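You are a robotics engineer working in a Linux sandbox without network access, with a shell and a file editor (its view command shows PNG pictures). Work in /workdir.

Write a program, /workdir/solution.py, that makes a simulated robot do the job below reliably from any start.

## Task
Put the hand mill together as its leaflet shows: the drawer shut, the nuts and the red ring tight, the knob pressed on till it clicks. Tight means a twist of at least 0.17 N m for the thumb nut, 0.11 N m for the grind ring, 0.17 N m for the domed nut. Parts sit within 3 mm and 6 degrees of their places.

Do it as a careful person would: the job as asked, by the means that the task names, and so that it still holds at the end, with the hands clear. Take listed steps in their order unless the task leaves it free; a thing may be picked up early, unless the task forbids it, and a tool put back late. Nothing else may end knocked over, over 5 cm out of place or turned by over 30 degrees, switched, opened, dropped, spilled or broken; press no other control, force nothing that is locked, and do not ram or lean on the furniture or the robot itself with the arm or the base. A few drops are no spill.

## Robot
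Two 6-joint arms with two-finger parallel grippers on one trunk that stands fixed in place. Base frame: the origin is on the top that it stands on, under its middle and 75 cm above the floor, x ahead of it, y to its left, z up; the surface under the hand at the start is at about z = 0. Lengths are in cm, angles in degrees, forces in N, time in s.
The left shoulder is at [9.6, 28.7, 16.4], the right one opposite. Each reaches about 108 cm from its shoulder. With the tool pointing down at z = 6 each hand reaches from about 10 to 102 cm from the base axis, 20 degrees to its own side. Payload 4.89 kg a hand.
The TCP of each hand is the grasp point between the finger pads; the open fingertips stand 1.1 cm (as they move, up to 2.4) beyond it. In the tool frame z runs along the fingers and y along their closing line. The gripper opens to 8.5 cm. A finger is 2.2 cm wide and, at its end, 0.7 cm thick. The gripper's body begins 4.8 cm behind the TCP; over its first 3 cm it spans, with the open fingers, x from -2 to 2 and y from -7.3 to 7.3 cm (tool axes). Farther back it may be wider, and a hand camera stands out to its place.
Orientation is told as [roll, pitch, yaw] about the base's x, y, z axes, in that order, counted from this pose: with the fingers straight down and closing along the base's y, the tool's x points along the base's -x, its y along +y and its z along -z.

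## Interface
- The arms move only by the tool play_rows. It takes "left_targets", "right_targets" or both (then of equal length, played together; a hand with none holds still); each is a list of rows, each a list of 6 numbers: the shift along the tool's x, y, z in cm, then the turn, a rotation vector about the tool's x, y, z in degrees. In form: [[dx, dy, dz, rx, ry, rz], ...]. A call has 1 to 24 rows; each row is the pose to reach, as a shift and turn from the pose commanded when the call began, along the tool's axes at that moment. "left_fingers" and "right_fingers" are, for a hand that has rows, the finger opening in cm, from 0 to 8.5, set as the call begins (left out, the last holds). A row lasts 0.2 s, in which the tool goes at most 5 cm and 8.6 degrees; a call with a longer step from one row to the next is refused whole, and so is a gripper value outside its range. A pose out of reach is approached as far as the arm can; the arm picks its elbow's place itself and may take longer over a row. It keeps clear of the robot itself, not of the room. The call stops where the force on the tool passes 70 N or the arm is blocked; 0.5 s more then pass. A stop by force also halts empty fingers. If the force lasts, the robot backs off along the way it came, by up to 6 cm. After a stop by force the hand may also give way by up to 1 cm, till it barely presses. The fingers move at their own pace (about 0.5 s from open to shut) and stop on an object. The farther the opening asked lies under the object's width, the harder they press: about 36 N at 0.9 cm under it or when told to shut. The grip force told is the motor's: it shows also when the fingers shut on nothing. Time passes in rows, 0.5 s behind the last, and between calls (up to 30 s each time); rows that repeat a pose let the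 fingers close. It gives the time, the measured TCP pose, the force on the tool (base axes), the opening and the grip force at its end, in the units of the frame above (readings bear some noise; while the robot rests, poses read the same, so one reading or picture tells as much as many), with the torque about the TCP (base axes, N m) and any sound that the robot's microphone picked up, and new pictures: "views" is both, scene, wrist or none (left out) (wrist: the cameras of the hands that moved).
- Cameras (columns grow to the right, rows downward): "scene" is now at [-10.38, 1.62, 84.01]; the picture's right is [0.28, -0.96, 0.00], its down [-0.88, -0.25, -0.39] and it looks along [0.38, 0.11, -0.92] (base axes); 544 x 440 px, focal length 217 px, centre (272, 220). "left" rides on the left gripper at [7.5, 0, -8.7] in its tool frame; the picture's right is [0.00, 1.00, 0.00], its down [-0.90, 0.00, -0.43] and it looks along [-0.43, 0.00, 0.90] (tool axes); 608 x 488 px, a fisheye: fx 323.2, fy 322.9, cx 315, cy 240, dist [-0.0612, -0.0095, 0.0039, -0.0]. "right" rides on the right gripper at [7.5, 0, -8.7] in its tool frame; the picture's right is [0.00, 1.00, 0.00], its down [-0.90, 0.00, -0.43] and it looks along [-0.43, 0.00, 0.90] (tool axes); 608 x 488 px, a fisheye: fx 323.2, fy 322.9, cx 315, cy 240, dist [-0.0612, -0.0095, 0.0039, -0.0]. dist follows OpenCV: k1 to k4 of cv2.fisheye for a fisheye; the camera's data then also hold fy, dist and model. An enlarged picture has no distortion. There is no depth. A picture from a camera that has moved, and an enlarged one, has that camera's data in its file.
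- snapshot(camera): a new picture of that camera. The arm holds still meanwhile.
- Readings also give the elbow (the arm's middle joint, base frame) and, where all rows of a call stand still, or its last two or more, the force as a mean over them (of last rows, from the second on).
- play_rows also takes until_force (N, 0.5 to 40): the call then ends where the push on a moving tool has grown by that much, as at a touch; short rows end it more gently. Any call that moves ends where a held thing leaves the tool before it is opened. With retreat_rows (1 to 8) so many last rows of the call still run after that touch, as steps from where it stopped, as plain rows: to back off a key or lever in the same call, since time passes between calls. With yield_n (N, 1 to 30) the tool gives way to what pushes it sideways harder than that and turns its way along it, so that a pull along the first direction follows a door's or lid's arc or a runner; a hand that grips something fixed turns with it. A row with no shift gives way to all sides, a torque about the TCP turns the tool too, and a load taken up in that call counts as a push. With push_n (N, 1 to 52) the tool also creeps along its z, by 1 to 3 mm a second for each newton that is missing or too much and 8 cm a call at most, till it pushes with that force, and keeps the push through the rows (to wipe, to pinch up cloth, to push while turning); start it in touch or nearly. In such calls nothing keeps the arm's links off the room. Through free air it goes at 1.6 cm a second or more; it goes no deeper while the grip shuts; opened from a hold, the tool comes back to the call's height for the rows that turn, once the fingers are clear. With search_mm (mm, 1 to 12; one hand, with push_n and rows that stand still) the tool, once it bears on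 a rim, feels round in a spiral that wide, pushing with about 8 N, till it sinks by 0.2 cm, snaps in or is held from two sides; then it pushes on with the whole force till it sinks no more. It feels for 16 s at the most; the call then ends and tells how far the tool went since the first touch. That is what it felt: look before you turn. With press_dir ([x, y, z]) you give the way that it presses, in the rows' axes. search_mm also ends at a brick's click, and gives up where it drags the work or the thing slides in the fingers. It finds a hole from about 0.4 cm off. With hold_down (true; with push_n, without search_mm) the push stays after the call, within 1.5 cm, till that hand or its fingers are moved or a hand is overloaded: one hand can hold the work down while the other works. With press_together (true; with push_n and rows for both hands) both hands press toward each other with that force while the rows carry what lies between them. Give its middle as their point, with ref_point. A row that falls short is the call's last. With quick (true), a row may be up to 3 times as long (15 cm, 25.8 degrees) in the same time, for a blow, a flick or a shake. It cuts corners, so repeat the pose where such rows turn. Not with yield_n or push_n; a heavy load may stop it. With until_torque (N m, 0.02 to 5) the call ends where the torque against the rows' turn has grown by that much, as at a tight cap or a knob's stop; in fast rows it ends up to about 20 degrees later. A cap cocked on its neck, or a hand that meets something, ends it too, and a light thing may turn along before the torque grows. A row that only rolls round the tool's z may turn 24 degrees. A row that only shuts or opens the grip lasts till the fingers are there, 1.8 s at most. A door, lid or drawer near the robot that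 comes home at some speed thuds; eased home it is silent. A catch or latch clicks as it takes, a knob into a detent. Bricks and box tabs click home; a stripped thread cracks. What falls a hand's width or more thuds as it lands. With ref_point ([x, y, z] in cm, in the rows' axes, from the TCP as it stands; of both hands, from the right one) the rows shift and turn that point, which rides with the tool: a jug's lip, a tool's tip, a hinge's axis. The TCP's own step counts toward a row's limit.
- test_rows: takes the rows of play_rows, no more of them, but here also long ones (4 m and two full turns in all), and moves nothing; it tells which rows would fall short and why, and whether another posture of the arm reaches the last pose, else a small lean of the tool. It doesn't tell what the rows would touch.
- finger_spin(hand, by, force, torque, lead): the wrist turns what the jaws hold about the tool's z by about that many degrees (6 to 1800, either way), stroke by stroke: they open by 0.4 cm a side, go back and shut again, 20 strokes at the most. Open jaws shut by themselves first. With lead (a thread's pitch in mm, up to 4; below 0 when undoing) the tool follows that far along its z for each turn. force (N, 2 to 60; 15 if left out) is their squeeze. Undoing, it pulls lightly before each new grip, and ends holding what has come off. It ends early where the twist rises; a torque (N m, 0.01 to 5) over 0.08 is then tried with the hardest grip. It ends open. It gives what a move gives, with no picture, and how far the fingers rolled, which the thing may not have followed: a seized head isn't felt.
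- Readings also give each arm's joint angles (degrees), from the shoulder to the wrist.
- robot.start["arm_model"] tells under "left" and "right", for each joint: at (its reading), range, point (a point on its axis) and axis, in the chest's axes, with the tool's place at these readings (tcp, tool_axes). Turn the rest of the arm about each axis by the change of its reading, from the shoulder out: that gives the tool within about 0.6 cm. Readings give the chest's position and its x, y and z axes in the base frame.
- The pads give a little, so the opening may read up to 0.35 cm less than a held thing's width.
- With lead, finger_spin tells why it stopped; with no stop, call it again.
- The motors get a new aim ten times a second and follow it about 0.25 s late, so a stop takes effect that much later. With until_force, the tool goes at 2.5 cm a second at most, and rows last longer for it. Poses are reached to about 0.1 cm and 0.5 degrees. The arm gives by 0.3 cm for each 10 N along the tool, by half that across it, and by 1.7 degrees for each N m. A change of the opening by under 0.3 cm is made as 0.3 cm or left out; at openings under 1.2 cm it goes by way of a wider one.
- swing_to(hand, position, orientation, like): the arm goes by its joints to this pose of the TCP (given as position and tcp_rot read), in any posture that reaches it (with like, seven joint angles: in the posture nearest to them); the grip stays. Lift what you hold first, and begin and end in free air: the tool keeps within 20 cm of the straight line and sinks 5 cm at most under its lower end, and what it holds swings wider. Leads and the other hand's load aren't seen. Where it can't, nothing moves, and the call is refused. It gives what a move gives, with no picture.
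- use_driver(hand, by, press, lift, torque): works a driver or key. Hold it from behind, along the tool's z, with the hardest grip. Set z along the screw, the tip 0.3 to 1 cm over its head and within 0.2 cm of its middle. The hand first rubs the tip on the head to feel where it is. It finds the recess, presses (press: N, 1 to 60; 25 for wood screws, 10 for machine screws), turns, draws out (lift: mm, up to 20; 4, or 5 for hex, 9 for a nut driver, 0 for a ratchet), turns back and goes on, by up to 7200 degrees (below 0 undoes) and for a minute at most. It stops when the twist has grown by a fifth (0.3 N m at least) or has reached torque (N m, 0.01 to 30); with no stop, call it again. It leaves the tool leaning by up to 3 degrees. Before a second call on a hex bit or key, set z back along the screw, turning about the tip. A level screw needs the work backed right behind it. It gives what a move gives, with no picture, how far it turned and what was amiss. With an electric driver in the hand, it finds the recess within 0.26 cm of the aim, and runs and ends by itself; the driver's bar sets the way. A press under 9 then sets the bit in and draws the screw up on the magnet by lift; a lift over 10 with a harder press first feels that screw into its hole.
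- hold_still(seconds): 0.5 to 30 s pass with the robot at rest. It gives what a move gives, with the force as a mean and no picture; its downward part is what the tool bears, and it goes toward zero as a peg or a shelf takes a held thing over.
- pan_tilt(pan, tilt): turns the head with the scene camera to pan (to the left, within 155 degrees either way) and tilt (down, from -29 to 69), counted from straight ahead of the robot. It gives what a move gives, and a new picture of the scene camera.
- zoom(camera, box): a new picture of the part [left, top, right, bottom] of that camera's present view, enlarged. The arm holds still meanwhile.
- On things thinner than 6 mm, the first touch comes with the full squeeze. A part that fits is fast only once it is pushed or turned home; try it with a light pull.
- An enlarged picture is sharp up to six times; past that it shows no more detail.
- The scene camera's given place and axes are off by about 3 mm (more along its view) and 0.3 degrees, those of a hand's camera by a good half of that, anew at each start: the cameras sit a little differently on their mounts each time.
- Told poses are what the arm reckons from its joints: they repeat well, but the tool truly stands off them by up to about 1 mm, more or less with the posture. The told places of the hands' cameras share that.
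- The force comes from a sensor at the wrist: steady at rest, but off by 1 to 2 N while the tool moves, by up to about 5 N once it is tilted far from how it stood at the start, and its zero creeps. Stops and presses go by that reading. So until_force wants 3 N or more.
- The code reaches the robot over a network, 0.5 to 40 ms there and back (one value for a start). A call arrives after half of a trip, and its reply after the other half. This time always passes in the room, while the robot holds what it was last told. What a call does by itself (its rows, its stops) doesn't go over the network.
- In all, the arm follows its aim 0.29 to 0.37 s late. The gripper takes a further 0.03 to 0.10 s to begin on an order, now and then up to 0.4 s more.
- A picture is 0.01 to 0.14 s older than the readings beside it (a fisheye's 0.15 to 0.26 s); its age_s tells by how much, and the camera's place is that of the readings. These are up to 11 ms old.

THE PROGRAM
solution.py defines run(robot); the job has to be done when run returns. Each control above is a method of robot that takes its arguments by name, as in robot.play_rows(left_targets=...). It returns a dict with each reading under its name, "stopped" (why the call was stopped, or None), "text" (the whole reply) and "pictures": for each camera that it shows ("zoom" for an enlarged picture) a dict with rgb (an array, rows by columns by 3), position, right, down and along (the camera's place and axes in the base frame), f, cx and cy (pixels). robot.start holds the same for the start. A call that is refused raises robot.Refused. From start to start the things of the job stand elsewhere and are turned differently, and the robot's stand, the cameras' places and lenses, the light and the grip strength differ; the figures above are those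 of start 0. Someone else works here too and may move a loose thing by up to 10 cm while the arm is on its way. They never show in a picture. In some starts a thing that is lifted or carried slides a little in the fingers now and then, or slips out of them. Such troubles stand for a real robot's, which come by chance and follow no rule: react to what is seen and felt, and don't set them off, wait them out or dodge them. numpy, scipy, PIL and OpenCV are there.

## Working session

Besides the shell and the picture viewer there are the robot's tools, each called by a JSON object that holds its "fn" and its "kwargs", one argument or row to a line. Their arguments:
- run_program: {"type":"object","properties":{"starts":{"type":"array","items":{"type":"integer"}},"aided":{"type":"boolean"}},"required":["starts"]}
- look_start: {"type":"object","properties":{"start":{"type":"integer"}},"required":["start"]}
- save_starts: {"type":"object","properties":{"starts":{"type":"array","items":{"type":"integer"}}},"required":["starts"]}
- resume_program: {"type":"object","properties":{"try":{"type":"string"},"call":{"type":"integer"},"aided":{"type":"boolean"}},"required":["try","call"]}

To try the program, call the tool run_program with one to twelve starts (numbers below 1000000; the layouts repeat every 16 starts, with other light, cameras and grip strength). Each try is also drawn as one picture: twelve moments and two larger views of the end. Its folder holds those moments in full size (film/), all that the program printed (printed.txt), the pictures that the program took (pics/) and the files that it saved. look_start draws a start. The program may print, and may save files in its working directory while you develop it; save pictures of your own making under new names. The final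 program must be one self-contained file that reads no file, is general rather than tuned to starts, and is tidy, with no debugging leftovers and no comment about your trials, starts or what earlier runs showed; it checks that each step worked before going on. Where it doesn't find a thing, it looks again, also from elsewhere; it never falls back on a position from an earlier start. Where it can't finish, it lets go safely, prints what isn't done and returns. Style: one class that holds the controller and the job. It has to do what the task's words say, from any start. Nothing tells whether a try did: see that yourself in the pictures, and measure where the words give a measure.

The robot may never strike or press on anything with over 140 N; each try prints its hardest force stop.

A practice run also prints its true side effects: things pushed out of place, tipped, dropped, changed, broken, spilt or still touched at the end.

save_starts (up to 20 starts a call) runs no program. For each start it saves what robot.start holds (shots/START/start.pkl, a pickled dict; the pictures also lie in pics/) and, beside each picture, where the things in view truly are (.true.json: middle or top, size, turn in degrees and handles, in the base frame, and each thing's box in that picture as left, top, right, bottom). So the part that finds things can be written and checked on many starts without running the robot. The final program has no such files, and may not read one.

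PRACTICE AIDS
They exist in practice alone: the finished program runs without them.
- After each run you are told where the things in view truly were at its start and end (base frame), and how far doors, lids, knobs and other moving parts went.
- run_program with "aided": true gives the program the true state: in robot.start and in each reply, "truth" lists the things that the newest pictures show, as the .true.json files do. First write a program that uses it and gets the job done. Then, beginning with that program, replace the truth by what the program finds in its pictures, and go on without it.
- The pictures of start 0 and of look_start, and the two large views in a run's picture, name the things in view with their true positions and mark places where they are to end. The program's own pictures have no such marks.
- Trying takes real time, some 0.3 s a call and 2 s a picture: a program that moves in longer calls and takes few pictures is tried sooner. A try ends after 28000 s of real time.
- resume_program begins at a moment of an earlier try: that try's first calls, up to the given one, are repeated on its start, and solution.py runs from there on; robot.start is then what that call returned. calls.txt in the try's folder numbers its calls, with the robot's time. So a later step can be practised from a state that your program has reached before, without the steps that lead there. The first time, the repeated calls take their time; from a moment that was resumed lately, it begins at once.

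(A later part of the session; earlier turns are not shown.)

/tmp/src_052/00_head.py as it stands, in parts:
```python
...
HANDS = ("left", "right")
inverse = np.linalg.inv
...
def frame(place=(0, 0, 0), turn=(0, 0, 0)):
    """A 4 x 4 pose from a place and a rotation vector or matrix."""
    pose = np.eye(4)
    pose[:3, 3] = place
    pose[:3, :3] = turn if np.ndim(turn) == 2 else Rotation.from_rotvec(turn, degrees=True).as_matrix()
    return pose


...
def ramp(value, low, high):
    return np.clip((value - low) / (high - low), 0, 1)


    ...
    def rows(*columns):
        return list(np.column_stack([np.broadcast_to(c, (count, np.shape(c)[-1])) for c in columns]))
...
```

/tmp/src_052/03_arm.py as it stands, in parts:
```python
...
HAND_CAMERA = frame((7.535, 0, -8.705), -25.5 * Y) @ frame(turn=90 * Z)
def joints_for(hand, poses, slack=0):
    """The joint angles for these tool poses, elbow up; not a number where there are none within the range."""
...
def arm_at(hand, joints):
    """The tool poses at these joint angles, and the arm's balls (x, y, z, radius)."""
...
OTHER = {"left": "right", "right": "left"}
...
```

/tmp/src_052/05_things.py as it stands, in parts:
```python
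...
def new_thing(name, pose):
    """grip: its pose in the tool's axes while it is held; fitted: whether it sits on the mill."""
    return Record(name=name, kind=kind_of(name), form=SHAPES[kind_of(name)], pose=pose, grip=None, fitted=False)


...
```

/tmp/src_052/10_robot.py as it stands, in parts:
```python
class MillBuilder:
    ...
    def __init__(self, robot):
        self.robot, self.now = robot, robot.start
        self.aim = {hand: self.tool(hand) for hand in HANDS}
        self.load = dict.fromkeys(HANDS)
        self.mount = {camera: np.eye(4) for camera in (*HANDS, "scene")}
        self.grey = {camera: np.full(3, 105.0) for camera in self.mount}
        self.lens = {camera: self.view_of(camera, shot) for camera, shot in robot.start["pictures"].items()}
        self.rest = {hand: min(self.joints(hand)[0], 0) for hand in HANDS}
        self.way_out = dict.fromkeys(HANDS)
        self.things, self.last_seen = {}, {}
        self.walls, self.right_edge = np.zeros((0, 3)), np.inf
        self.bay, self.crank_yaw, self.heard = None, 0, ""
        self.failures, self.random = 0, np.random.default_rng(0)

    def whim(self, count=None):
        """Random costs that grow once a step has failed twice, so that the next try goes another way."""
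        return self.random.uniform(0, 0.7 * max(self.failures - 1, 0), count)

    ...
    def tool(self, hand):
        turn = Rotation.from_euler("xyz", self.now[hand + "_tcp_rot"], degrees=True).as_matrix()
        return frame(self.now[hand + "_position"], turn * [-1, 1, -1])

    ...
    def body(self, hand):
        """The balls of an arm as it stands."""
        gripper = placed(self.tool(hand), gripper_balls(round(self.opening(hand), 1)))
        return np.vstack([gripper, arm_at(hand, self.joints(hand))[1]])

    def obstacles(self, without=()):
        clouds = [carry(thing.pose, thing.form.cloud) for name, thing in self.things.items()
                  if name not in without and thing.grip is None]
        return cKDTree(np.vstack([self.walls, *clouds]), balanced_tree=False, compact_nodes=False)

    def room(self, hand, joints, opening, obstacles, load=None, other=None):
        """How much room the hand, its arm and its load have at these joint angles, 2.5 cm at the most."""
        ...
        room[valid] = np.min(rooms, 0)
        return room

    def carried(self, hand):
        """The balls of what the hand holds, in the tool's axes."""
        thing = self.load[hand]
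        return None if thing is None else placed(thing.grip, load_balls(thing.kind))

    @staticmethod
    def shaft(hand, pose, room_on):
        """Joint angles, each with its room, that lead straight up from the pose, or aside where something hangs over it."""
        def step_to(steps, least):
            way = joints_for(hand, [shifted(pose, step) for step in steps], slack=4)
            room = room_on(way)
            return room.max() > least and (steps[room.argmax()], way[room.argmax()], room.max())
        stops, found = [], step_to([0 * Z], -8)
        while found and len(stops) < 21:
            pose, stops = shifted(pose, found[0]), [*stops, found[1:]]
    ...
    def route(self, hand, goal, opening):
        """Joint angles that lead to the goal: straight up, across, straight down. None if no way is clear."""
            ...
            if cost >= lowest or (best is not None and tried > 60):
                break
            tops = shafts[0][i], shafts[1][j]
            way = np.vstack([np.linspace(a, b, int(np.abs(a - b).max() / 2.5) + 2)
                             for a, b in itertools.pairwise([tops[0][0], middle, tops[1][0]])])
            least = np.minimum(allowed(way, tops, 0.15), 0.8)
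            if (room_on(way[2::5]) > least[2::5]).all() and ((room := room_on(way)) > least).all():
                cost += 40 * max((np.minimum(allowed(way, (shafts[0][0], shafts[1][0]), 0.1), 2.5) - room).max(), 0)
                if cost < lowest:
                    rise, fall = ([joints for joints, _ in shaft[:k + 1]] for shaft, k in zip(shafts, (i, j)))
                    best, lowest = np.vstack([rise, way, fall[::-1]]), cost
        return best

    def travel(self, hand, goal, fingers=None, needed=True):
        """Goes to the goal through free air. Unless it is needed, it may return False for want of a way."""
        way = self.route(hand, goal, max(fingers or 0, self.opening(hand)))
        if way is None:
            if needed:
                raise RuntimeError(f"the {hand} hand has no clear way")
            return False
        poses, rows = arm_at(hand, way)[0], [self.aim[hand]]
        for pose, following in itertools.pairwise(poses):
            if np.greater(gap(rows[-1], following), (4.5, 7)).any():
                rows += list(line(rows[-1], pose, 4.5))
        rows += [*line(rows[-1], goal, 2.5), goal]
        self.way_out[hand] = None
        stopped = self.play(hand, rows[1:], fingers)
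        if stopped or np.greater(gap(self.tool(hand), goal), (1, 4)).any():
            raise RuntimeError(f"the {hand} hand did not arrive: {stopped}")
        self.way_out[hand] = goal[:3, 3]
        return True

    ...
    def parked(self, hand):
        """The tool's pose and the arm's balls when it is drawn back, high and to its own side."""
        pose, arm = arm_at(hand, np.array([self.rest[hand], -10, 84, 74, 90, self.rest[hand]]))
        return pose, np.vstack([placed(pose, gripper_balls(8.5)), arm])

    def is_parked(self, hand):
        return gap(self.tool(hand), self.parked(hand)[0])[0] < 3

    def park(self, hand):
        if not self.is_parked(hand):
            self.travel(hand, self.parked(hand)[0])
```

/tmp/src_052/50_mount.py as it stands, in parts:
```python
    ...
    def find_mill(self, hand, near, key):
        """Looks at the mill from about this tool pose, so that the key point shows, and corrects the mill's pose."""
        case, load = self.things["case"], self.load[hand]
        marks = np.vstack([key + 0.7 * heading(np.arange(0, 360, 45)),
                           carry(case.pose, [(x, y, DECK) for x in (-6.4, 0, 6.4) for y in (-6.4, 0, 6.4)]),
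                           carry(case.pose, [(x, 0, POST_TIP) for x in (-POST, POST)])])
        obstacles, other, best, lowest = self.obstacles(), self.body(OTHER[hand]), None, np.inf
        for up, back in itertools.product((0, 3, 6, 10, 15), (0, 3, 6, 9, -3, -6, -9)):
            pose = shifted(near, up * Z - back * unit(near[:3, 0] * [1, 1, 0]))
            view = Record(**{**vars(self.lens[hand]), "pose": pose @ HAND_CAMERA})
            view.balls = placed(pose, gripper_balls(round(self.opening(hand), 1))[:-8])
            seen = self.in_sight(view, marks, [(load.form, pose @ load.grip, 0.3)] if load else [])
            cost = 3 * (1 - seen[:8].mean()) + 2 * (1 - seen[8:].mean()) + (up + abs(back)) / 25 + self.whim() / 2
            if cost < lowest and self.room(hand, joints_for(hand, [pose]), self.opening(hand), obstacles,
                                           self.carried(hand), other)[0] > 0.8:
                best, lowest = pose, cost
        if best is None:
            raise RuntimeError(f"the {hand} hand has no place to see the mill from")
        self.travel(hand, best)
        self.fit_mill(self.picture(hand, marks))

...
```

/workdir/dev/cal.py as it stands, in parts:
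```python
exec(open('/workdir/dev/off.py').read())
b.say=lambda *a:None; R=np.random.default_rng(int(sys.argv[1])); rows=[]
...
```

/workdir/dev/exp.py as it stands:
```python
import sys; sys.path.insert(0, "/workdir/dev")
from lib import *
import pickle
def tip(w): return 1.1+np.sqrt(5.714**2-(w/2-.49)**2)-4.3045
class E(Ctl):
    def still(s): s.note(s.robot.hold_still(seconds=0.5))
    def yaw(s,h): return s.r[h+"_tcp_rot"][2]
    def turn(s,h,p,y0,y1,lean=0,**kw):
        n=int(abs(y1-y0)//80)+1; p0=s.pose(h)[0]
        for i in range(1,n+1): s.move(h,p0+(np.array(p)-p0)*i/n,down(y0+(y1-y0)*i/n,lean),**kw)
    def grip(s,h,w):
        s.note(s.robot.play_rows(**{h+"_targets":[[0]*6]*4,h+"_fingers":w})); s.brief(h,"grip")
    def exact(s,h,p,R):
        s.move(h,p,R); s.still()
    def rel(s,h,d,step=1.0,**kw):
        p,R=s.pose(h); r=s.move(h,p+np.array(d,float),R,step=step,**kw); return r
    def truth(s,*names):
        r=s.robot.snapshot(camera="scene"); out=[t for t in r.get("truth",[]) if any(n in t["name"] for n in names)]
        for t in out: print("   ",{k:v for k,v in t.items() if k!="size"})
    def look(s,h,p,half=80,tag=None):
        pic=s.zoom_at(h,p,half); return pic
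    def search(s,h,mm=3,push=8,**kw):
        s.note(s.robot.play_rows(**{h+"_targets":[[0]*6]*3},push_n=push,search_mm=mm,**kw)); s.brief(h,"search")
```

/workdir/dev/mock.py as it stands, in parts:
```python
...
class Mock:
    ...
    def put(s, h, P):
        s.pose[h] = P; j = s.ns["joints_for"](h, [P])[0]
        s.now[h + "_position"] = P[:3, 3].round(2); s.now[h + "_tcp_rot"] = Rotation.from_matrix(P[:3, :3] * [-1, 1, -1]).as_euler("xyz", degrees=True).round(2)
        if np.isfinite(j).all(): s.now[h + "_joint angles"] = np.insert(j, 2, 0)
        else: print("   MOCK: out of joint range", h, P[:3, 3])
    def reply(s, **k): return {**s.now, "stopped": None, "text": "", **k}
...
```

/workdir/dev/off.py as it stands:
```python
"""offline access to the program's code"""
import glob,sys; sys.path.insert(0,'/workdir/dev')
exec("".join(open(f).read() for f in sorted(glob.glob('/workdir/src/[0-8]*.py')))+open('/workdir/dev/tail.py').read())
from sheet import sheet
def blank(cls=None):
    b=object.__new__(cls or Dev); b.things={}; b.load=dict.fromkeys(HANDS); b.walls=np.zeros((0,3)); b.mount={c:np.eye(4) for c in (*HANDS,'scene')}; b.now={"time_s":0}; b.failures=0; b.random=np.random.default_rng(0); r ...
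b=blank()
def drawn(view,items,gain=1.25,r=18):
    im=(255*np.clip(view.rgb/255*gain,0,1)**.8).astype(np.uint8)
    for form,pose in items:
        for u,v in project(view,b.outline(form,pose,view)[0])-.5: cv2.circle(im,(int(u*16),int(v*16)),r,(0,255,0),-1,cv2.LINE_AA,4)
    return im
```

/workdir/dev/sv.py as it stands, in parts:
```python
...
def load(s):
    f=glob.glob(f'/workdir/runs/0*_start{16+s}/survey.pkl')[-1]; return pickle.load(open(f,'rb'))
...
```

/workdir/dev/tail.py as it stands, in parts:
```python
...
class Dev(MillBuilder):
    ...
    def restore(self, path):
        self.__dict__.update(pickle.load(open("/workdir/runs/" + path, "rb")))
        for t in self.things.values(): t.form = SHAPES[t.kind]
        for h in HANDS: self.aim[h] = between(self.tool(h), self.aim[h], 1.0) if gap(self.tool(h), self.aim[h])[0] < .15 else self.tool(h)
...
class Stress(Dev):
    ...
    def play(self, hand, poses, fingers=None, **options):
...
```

```bash
cd /workdir && grep -n "^#12[1-9]\|trying" runs/052_start116/log.txt | tail -22 | cut -c1-120 | head -14; ls runs/052_start116/pics | sort -n | tail -4; python - <<'EOF'
import json,glob
fs=sorted(glob.glob('/workdir/runs/052_start116/pics/*.json'),key=lambda f:int(f.split('/')[-1].split('_')[0]))
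for f in fs[-3:]:
    d=json.load(open(f)); print(f[-15:],{k:d[k] for k in d if k in('position','along','right','camera')})
EOF
```

```text
47:#122 369s/477 last look cone [31.39 5.70 -0.01 y56.0 t0.0] share 0.71 moved [-0.04 -0.12  0.  ] [0. 0. 0.] | true err
48:#127 377s/480 in hand cone [31.37 5.71 6.49 y86.3 t0.0] share 0.63 moved [-0.06 -0.   -0.01] [-0.   -0.02  0.  ] | tr
82:trying again: the left hand did not arrive: dropped on purpose
114:trying again: the left hand did not arrive: dropped on purpose
138:trying again: the burr is nowhere to be seen
290:trying again: the left hand did not arrive: dropped on purpose
307:trying again: there is no way to take the spring
328:trying again: the spring is nowhere to be seen
343:trying again: the spring was met too early
358:#1211 3212s/2950 judge spring 2 r [34.30 -31.42 0.38 y0.2 t79.4] score 0.30 lead 0.04 colour 0.45 | true err [13.   
359:#1217 3229s/2958 judge spring 2 r [56.22 -25.27 0.88 y-135.7 t67.3] score 0.32 lead 0.24 colour -0.15 | true err [-8
360:#1223 3249s/2970 judge spring 2 l [24.50 -2.34 2.07 y90.2 t64.4] score 0.23 lead 0.05 colour 0.03 | true err [22.3  
361:trying again: the spring is nowhere to be seen
362:trying again: the left hand has no clear way
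1302_zoom.json
1302_zoom.png
1308_zoom.json
1308_zoom.png
/1296_zoom.json {'position': [18.07, -16.14, 14.95], 'right': [-0.8659, 0.5002, -0.0008], 'along': [0.4029, 0.6964, -0.5939]}
/1302_zoom.json {'position': [20.58, -36.41, 34.65], 'right': [-0.3438, 0.939, -0.0031], 'along': [0.4068, 0.146, -0.9018]}
/1308_zoom.json {'position': [20.62, -36.5, 34.66], 'right': [-0.3446, 0.9388, -0.0035], 'along': [0.4069, 0.1461, -0.9017]}
```

```bash
cd /workdir && cat > dev/stuck.py <<'EOF'
exec(open('/workdir/dev/off.py').read())
from mock import Mock
import time
for run in ('052_start116','052_start123'):
    f=sorted(glob.glob(f'/workdir/runs/{run}/dbg/*judge*.pkl'),key=lambda f:int(f.split('/')[-1].split('_')[0]))[-1]
    D=pickle.load(open(f,'rb')); v=D['views'][-1]; hand=v.camera; tool=v.tool
    m=Mock(globals(),int(run[-3:])); b=Dev(m); b.restore(f'{run}/state_7.pkl'); 
    b.things={n:new_thing(n,p) for n,p in D['things'].items()}
    m.put(hand,tool); m.put(OTHER[hand],b.parked(OTHER[hand])[0]); b.now=m.reply(); b.aim={h:b.tool(h) for h in HANDS}
    for b.failures in (0,1,2,3,4):
        t=time.time(); w=b.route(hand,b.parked(hand)[0],8.5); print(run,b.failures,None if w is None else len(w),round(time.time()-t,1))
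    print(b.right_edge,b.rest,b.room(hand,joints_for(hand,[tool],4),8.5,b.obstacles(),None,b.body(OTHER[hand])))
EOF
python dev/stuck.py
```

```text
052_start116 0 66 0.2
052_start116 1 66 0.1
052_start116 2 66 0.1
052_start116 3 66 0.1
052_start116 4 66 0.1
-28.450134623189776 {'left': np.float64(-21.3), 'right': 0} [2.5]
052_start123 0 None 9.9
052_start123 1 None 11.2
052_start123 2 None 10.2
052_start123 3 None 9.4
052_start123 4 None 10.1
-35.90662259424442 {'left': np.float64(-5.7), 'right': 0} [2.5]
```

```bash
cd /workdir && sed -n '1218,$p' runs/052_start116/calls.txt | awk '{printf "%s:%s:%s ", $1,$2,substr($4,1,4)}'; echo; tail -12 runs/052_start116/log.txt | cut -c1-150; ls runs/052_start116/film | tr '\n' ' '
```

```text
1218:3236.9:play 1219:3238.7:play 1220:3244.3:play 1221:3244.4:zoom 1222:3248.6:play 1223:3248.7:zoom 1224:3252.1:play 1225:3253.3:play 1226:3254.6:play 1227:3255.7:play 1228:3258.9:play 1229:3259.0:zoom 1230:3269.5:play 1231:3270.6:play 1232:3271.9:play 1233:3273.1:play 1234:3274.7:play 1235:3274.7:zoom 1236:3285.3:play 1237:3286.4:play 1238:3287.7:play 1239:3288.9:play 1240:3299.2:play 1241:3300.3:play 1242:3301.6:play 1243:3302.8:play 1244:3312.8:play 1245:3313.9:play 1246:3315.2:play 1247:3316.3:play 1248:3326.5:play 1249:3327.7:play 1250:3329.0:play 1251:3330.1:play 1252:3338.9:play 1253:3342.8:play 
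#1205 3174s/2911 candidates spring [-1.65 -3.99 -0.00 y-0.0 t0.0] 0.24 [33.75 -32.13 0.00 y0.0 t0.0] 0.22 [55.10 -24.74 0.00 y0.0 t0.0] 0.13 [26.27 -1
#1211 3212s/2950 judge spring 2 r [34.30 -31.42 0.38 y0.2 t79.4] score 0.30 lead 0.04 colour 0.45 | true err [13.   43.76  7.31] yaw -133 tilt 0
#1217 3229s/2958 judge spring 2 r [56.22 -25.27 0.88 y-135.7 t67.3] score 0.32 lead 0.24 colour -0.15 | true err [-8.57 36.71  6.71] yaw -133 tilt 0
#1223 3249s/2970 judge spring 2 l [24.50 -2.34 2.07 y90.2 t64.4] score 0.23 lead 0.05 colour 0.03 | true err [22.3  14.14  5.49] yaw -133 tilt 0
trying again: the spring is nowhere to be seen
trying again: the left hand has no clear way
trying again: the left hand has no clear way
Stopped because the left hand has no clear way. Not done: put the spring on; put the collar on; put the crank on; screw the domed nut tight; press the
trying again: the left hand has no clear way
trying again: the left hand has no clear way
trying again: the left hand has no clear way
#1253 3343s/3045 END
00_0s.png 01_53s.png 02_156s.png 03_263s.png 04_536s.png 05_821s.png 06_1134s.png 07_1406s.png 08_1923s.png 09_2369s.png 10_3074s.png 11_3343s.png 
```

```bash
cd /workdir && cat > /tmp/p5.py <<'EOF'
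import sys; sys.path.insert(0,'/workdir/dev'); from ed import *
sub('src/10_robot.py','''        self.way_out = dict.fromkeys(HANDS)
''','''        self.way_out, self.stops = dict.fromkeys(HANDS), {hand: [] for hand in HANDS}
''')
sub('src/10_robot.py','''        self.way_out[hand] = None
        stopped = self.play(hand, rows[1:], fingers)
''','''        self.way_out[hand] = None
        self.stops[hand].append(rows[0])
        stopped = self.play(hand, rows[1:], fingers)
''')
cut('src/10_robot.py','    def park(self, hand):',None,'''    def park(self, hand):
        """Draws the hand back. If no way leads there, it first returns to the stops that it came by."""
        stops = self.stops[hand][-4:]
        while not (self.is_parked(hand) or self.travel(hand, self.parked(hand)[0], needed=not stops)):
            self.travel(hand, stops.pop(), needed=False)

''')
sub('dev/tail.py','''        for t in self.things.values(): t.form''','''        self.__dict__.setdefault("stops", {h: [] for h in HANDS})
        for t in self.things.values(): t.form''')
EOF
python /tmp/p5.py; cat > dev/stuck.py <<'EOF'
exec(open('/workdir/dev/off.py').read())
from mock import Mock
import time
for run in ('052_start116','052_start123'):
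    f=sorted(glob.glob(f'/workdir/runs/{run}/dbg/*judge*.pkl'),key=lambda f:int(f.split('/')[-1].split('_')[0]))[-1]
    D=pickle.load(open(f,'rb')); v=D['views'][-1]; hand=v.camera; tool=v.tool; before=D['views'][0].tool
    if '116' in run:
        d=json.load(open(f'/workdir/runs/{run}/pics/1302_zoom.json')); before=tool
        tool=frame(d['position'],Rotation.from_matrix(np.column_stack([d['right'],d['down'],d['along']])).as_matrix())@inverse(HAND_CAMERA)
    m=Mock(globals(),int(run[-3:])); b=Dev(m); b.restore(f'{run}/state_7.pkl'); 
    b.things={n:new_thing(n,p) for n,p in D['things'].items()}
    m.put(hand,tool); m.put(OTHER[hand],b.parked(OTHER[hand])[0]); b.now=m.reply(); b.aim={h:b.tool(h) for h in HANDS}
    b.stops[hand]=[b.parked(hand)[0],before]; print(joints_for(hand,[tool,before]))
    t=time.time(); b.park(hand); print(run,b.is_parked(hand),len(m.log),round(time.time()-t,1))
EOF
python dev/stuck.py
```

```text
[[ 64.29  42.15  44.61  86.95  90.09  84.41]
 [ 65.75  21.48 100.59 104.81 112.48 129.21]]
052_start116 True 40 3.9
[[110.12   2.81 127.46 130.25 117.83  90.14]
 [ 88.81 -32.82 135.62 116.79  92.12   8.5 ]]
052_start123 True 31 10.4
```

```bash
cd /workdir && for d in runs/04[045]_* runs/052_*; do [ -f $d/log.txt ] && grep -B30 "held thing left the tool" $d/log.txt | awk -v d=${d#runs/} '/in hand|last look|mill case|lowered|shift|plan|STEP/{p2=p1; p1=$0} /STOP.*held thing left/{split(p1,a," "); split(p2,c," "); print d, $2,$3,$4, "| after:", a[1],a[3],a[4],a[5],a[6],a[7],a[8],a[9], "| prior:", c[3],c[4]}'; done | cut -c1-150; echo; grep -c "has slipped" runs/04[045]_*/log.txt runs/052*/log.txt | grep -v ":0" | tr '\n' ' '; ls -d runs/04[045]_* runs/052_* | wc -l
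```

```text
040_start66 299 play_rows stopped | after: #295 last look bridge [32.09 33.23 -0.02 y-89.3 | prior: plan bridge
040_start67 148 play_rows stopped | after: #142 in hand drawer [17.92 24.43 3.95 y123.4 | prior: last look
040_start67 309 play_rows stopped | after: #308 in hand burr [36.80 42.84 6.54 y-24.4 | prior: last look
040_start68 331 play_rows stopped | after: #327 last look second nut [46.22 -9.80 -0.01 | prior: plan second
040_start77 172 play_rows stopped | after: #171 in hand drawer [15.37 29.05 6.41 y48.0 | prior: last look
040_start77 257 play_rows stopped | after: #253 last look drawer [23.91 25.94 -0.02 y-58.9 | prior: plan drawer
040_start77 477 play_rows stopped | after: #476 in hand second nut [47.95 2.78 6.47 | prior: last look
040_start77 497 play_rows stopped | after: #496 in hand second nut [46.63 4.54 1.50 | prior: last look
044_start85 582 play_rows stopped | after: #578 last look crank [21.93 -13.56 0.03 y-179.9 | prior: plan crank
044_start88 147 play_rows stopped | after: #146 in hand drawer [18.77 27.24 3.99 y147.9 | prior: last look
044_start91 187 play_rows stopped | after: #186 in hand case [14.39 8.68 6.50 y12.4 | prior: last look
044_start91 319 play_rows stopped | after: #318 in hand bridge [28.86 33.87 6.58 y-21.6 | prior: last look
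044_start91 359 play_rows stopped | after: #355 last look first nut [42.03 -0.26 0.00 | prior: plan first
045_start103 212 play_rows stopped | after: #208 last look drawer [41.93 23.43 -0.04 y-141.4 | prior: plan drawer
045_start109 468 play_rows stopped | after: #467 in hand bridge [26.04 20.99 6.48 y70.2 | prior: last look
045_start111 210 play_rows stopped | after: #206 last look burr [22.10 44.64 0.02 y-125.2 | prior: plan burr
045_start96 612 play_rows stopped | after: #608 last look first nut [28.51 5.09 7.20 | prior: plan first
045_start98 223 play_rows stopped | after: #218 in hand cone [35.21 15.47 20.13 y6.1 | prior: mill case
052_start120 229 play_rows stopped | after: #228 in hand cone [43.88 -25.81 7.27 y-4.4 | prior: last look

runs/040_start66/log.txt:1 runs/040_start67/log.txt:1 runs/044_start95/log.txt:1 runs/045_start111/log.txt:1 runs/045_start98/log.txt:1 runs/052_start113/log.txt:2 runs/052_start123/log.txt:1 runs/052_start126/log.txt:1 46
```

```bash
cd /workdir && cat > /tmp/p6.py <<'EOF'
import sys; sys.path.insert(0,'/workdir/dev'); from ed import *
sub('src/10_robot.py','''    @staticmethod
    def shaft(''','''    def over_mill(self, hand, poses):
        """How much, from 0 to 1, the hand's load hangs over the mill, where a fall would do most harm."""
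        if self.load[hand] is None:
            return 0.0
        return 1 - ramp(np.linalg.norm((poses - self.things["case"].pose)[..., :2, 3], axis=-1), 5, 11)

    @staticmethod
    def shaft(''')
sub('src/10_robot.py','''                if cost < lowest:
                    rise, fall''','''                cost += 8 * np.sum(self.over_mill(hand, arm_at(hand, way)[0]))
                if cost < lowest:
                    rise, fall''')
sub('src/50_mount.py','(0, 3, 6, 9, -3, -6, -9)):','range(-12, 13, 3)):')
sub('src/50_mount.py','''            cost = 3 * (1 - seen[:8].mean()) + 2 * (1 - seen[8:].mean()) + (up + abs(back)) / 25 + self.whim() / 2
''','''            cost = 3 * (1 - seen[:8].mean()) + 2 * (1 - seen[8:].mean()) + (up + abs(back)) / 25
            cost += self.over_mill(hand, pose) + self.whim() / 2
''')
EOF
python /tmp/p6.py; ls runs/052_start123/dbg | grep "judge_burr.jpg" | grep -E "_(332|671|867|947)_" | tr '\n' ' '; python dev/dbg.py 052_start123 _332_judge _671_judge _867_judge _947_judge
```

```text
159_332_judge_burr.jpg 160_332_judge_burr.jpg 286_671_judge_burr.jpg 287_671_judge_burr.jpg 363_867_judge_burr.jpg 364_867_judge_burr.jpg 394_947_judge_burr.jpg 395_947_judge_burr.jpg 8
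```

View /workdir/pics/a.png

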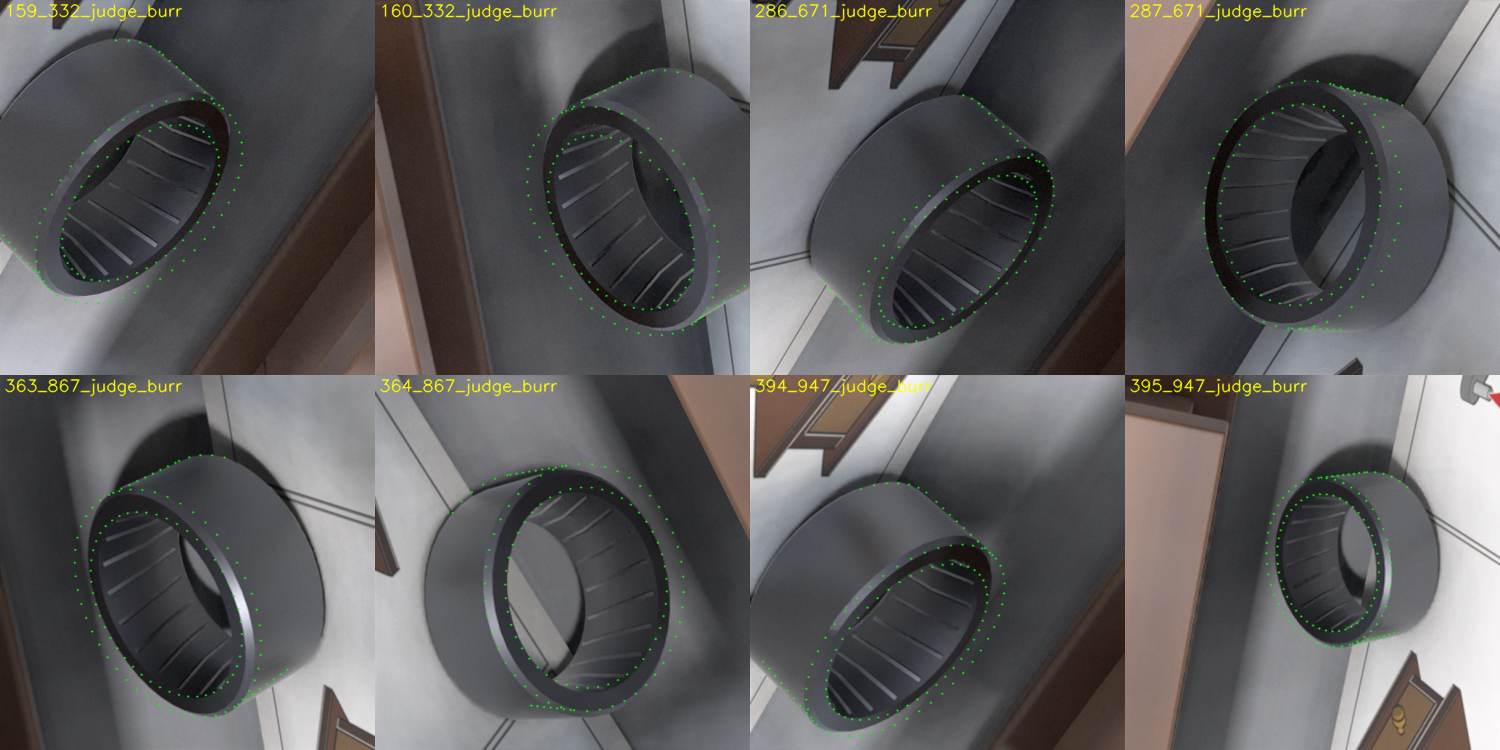

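```bash
cd /workdir && ls && wc -l src/*.py && cat dev/build.sh dev/e8.py dev/final.py && df -h . | tail -1
```

```text
dev
pics
runs
shots
solution.py
src
start0
   255 src/00_head.py
   116 src/03_arm.py
   208 src/05_things.py
   200 src/10_robot.py
   234 src/20_fit.py
   218 src/25_find.py
   154 src/30_survey.py
   191 src/40_grip.py
   229 src/50_mount.py
   218 src/55_screw.py
   141 src/60_job.py
  2164 total
#!/bin/bash
# dev/build.sh exp.py : development build with the given run script
cd /workdir; cat src/[0-8]*.py dev/tail.py $1 > solution.py; python -c "import ast;ast.parse(open('solution.py').read())"
def run(robot): logged(Dev(robot))
"""builds the final solution.py"""
import glob,re,ast
text="".join(open(f).read() for f in sorted(glob.glob('/workdir/src/[0-8]*.py')))
rows=[r for r in text.splitlines() if not re.search(r"self\.(trace|say|brief|judge|keep|skip)\(|# dev$",r)]
text="\n".join(rows).rstrip()+"\n\n\ndef run(robot):\n    MillBuilder(robot).build()\n"
ast.parse(text)
open('/workdir/solution.py','w').write(text)
print(len(text.splitlines()),"lines; longest",max(map(len,text.splitlines())), "over 120:",sum(len(r)>120 for r in text.splitlines()))
/dev/vda        252G   30G   52G  37% /
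```

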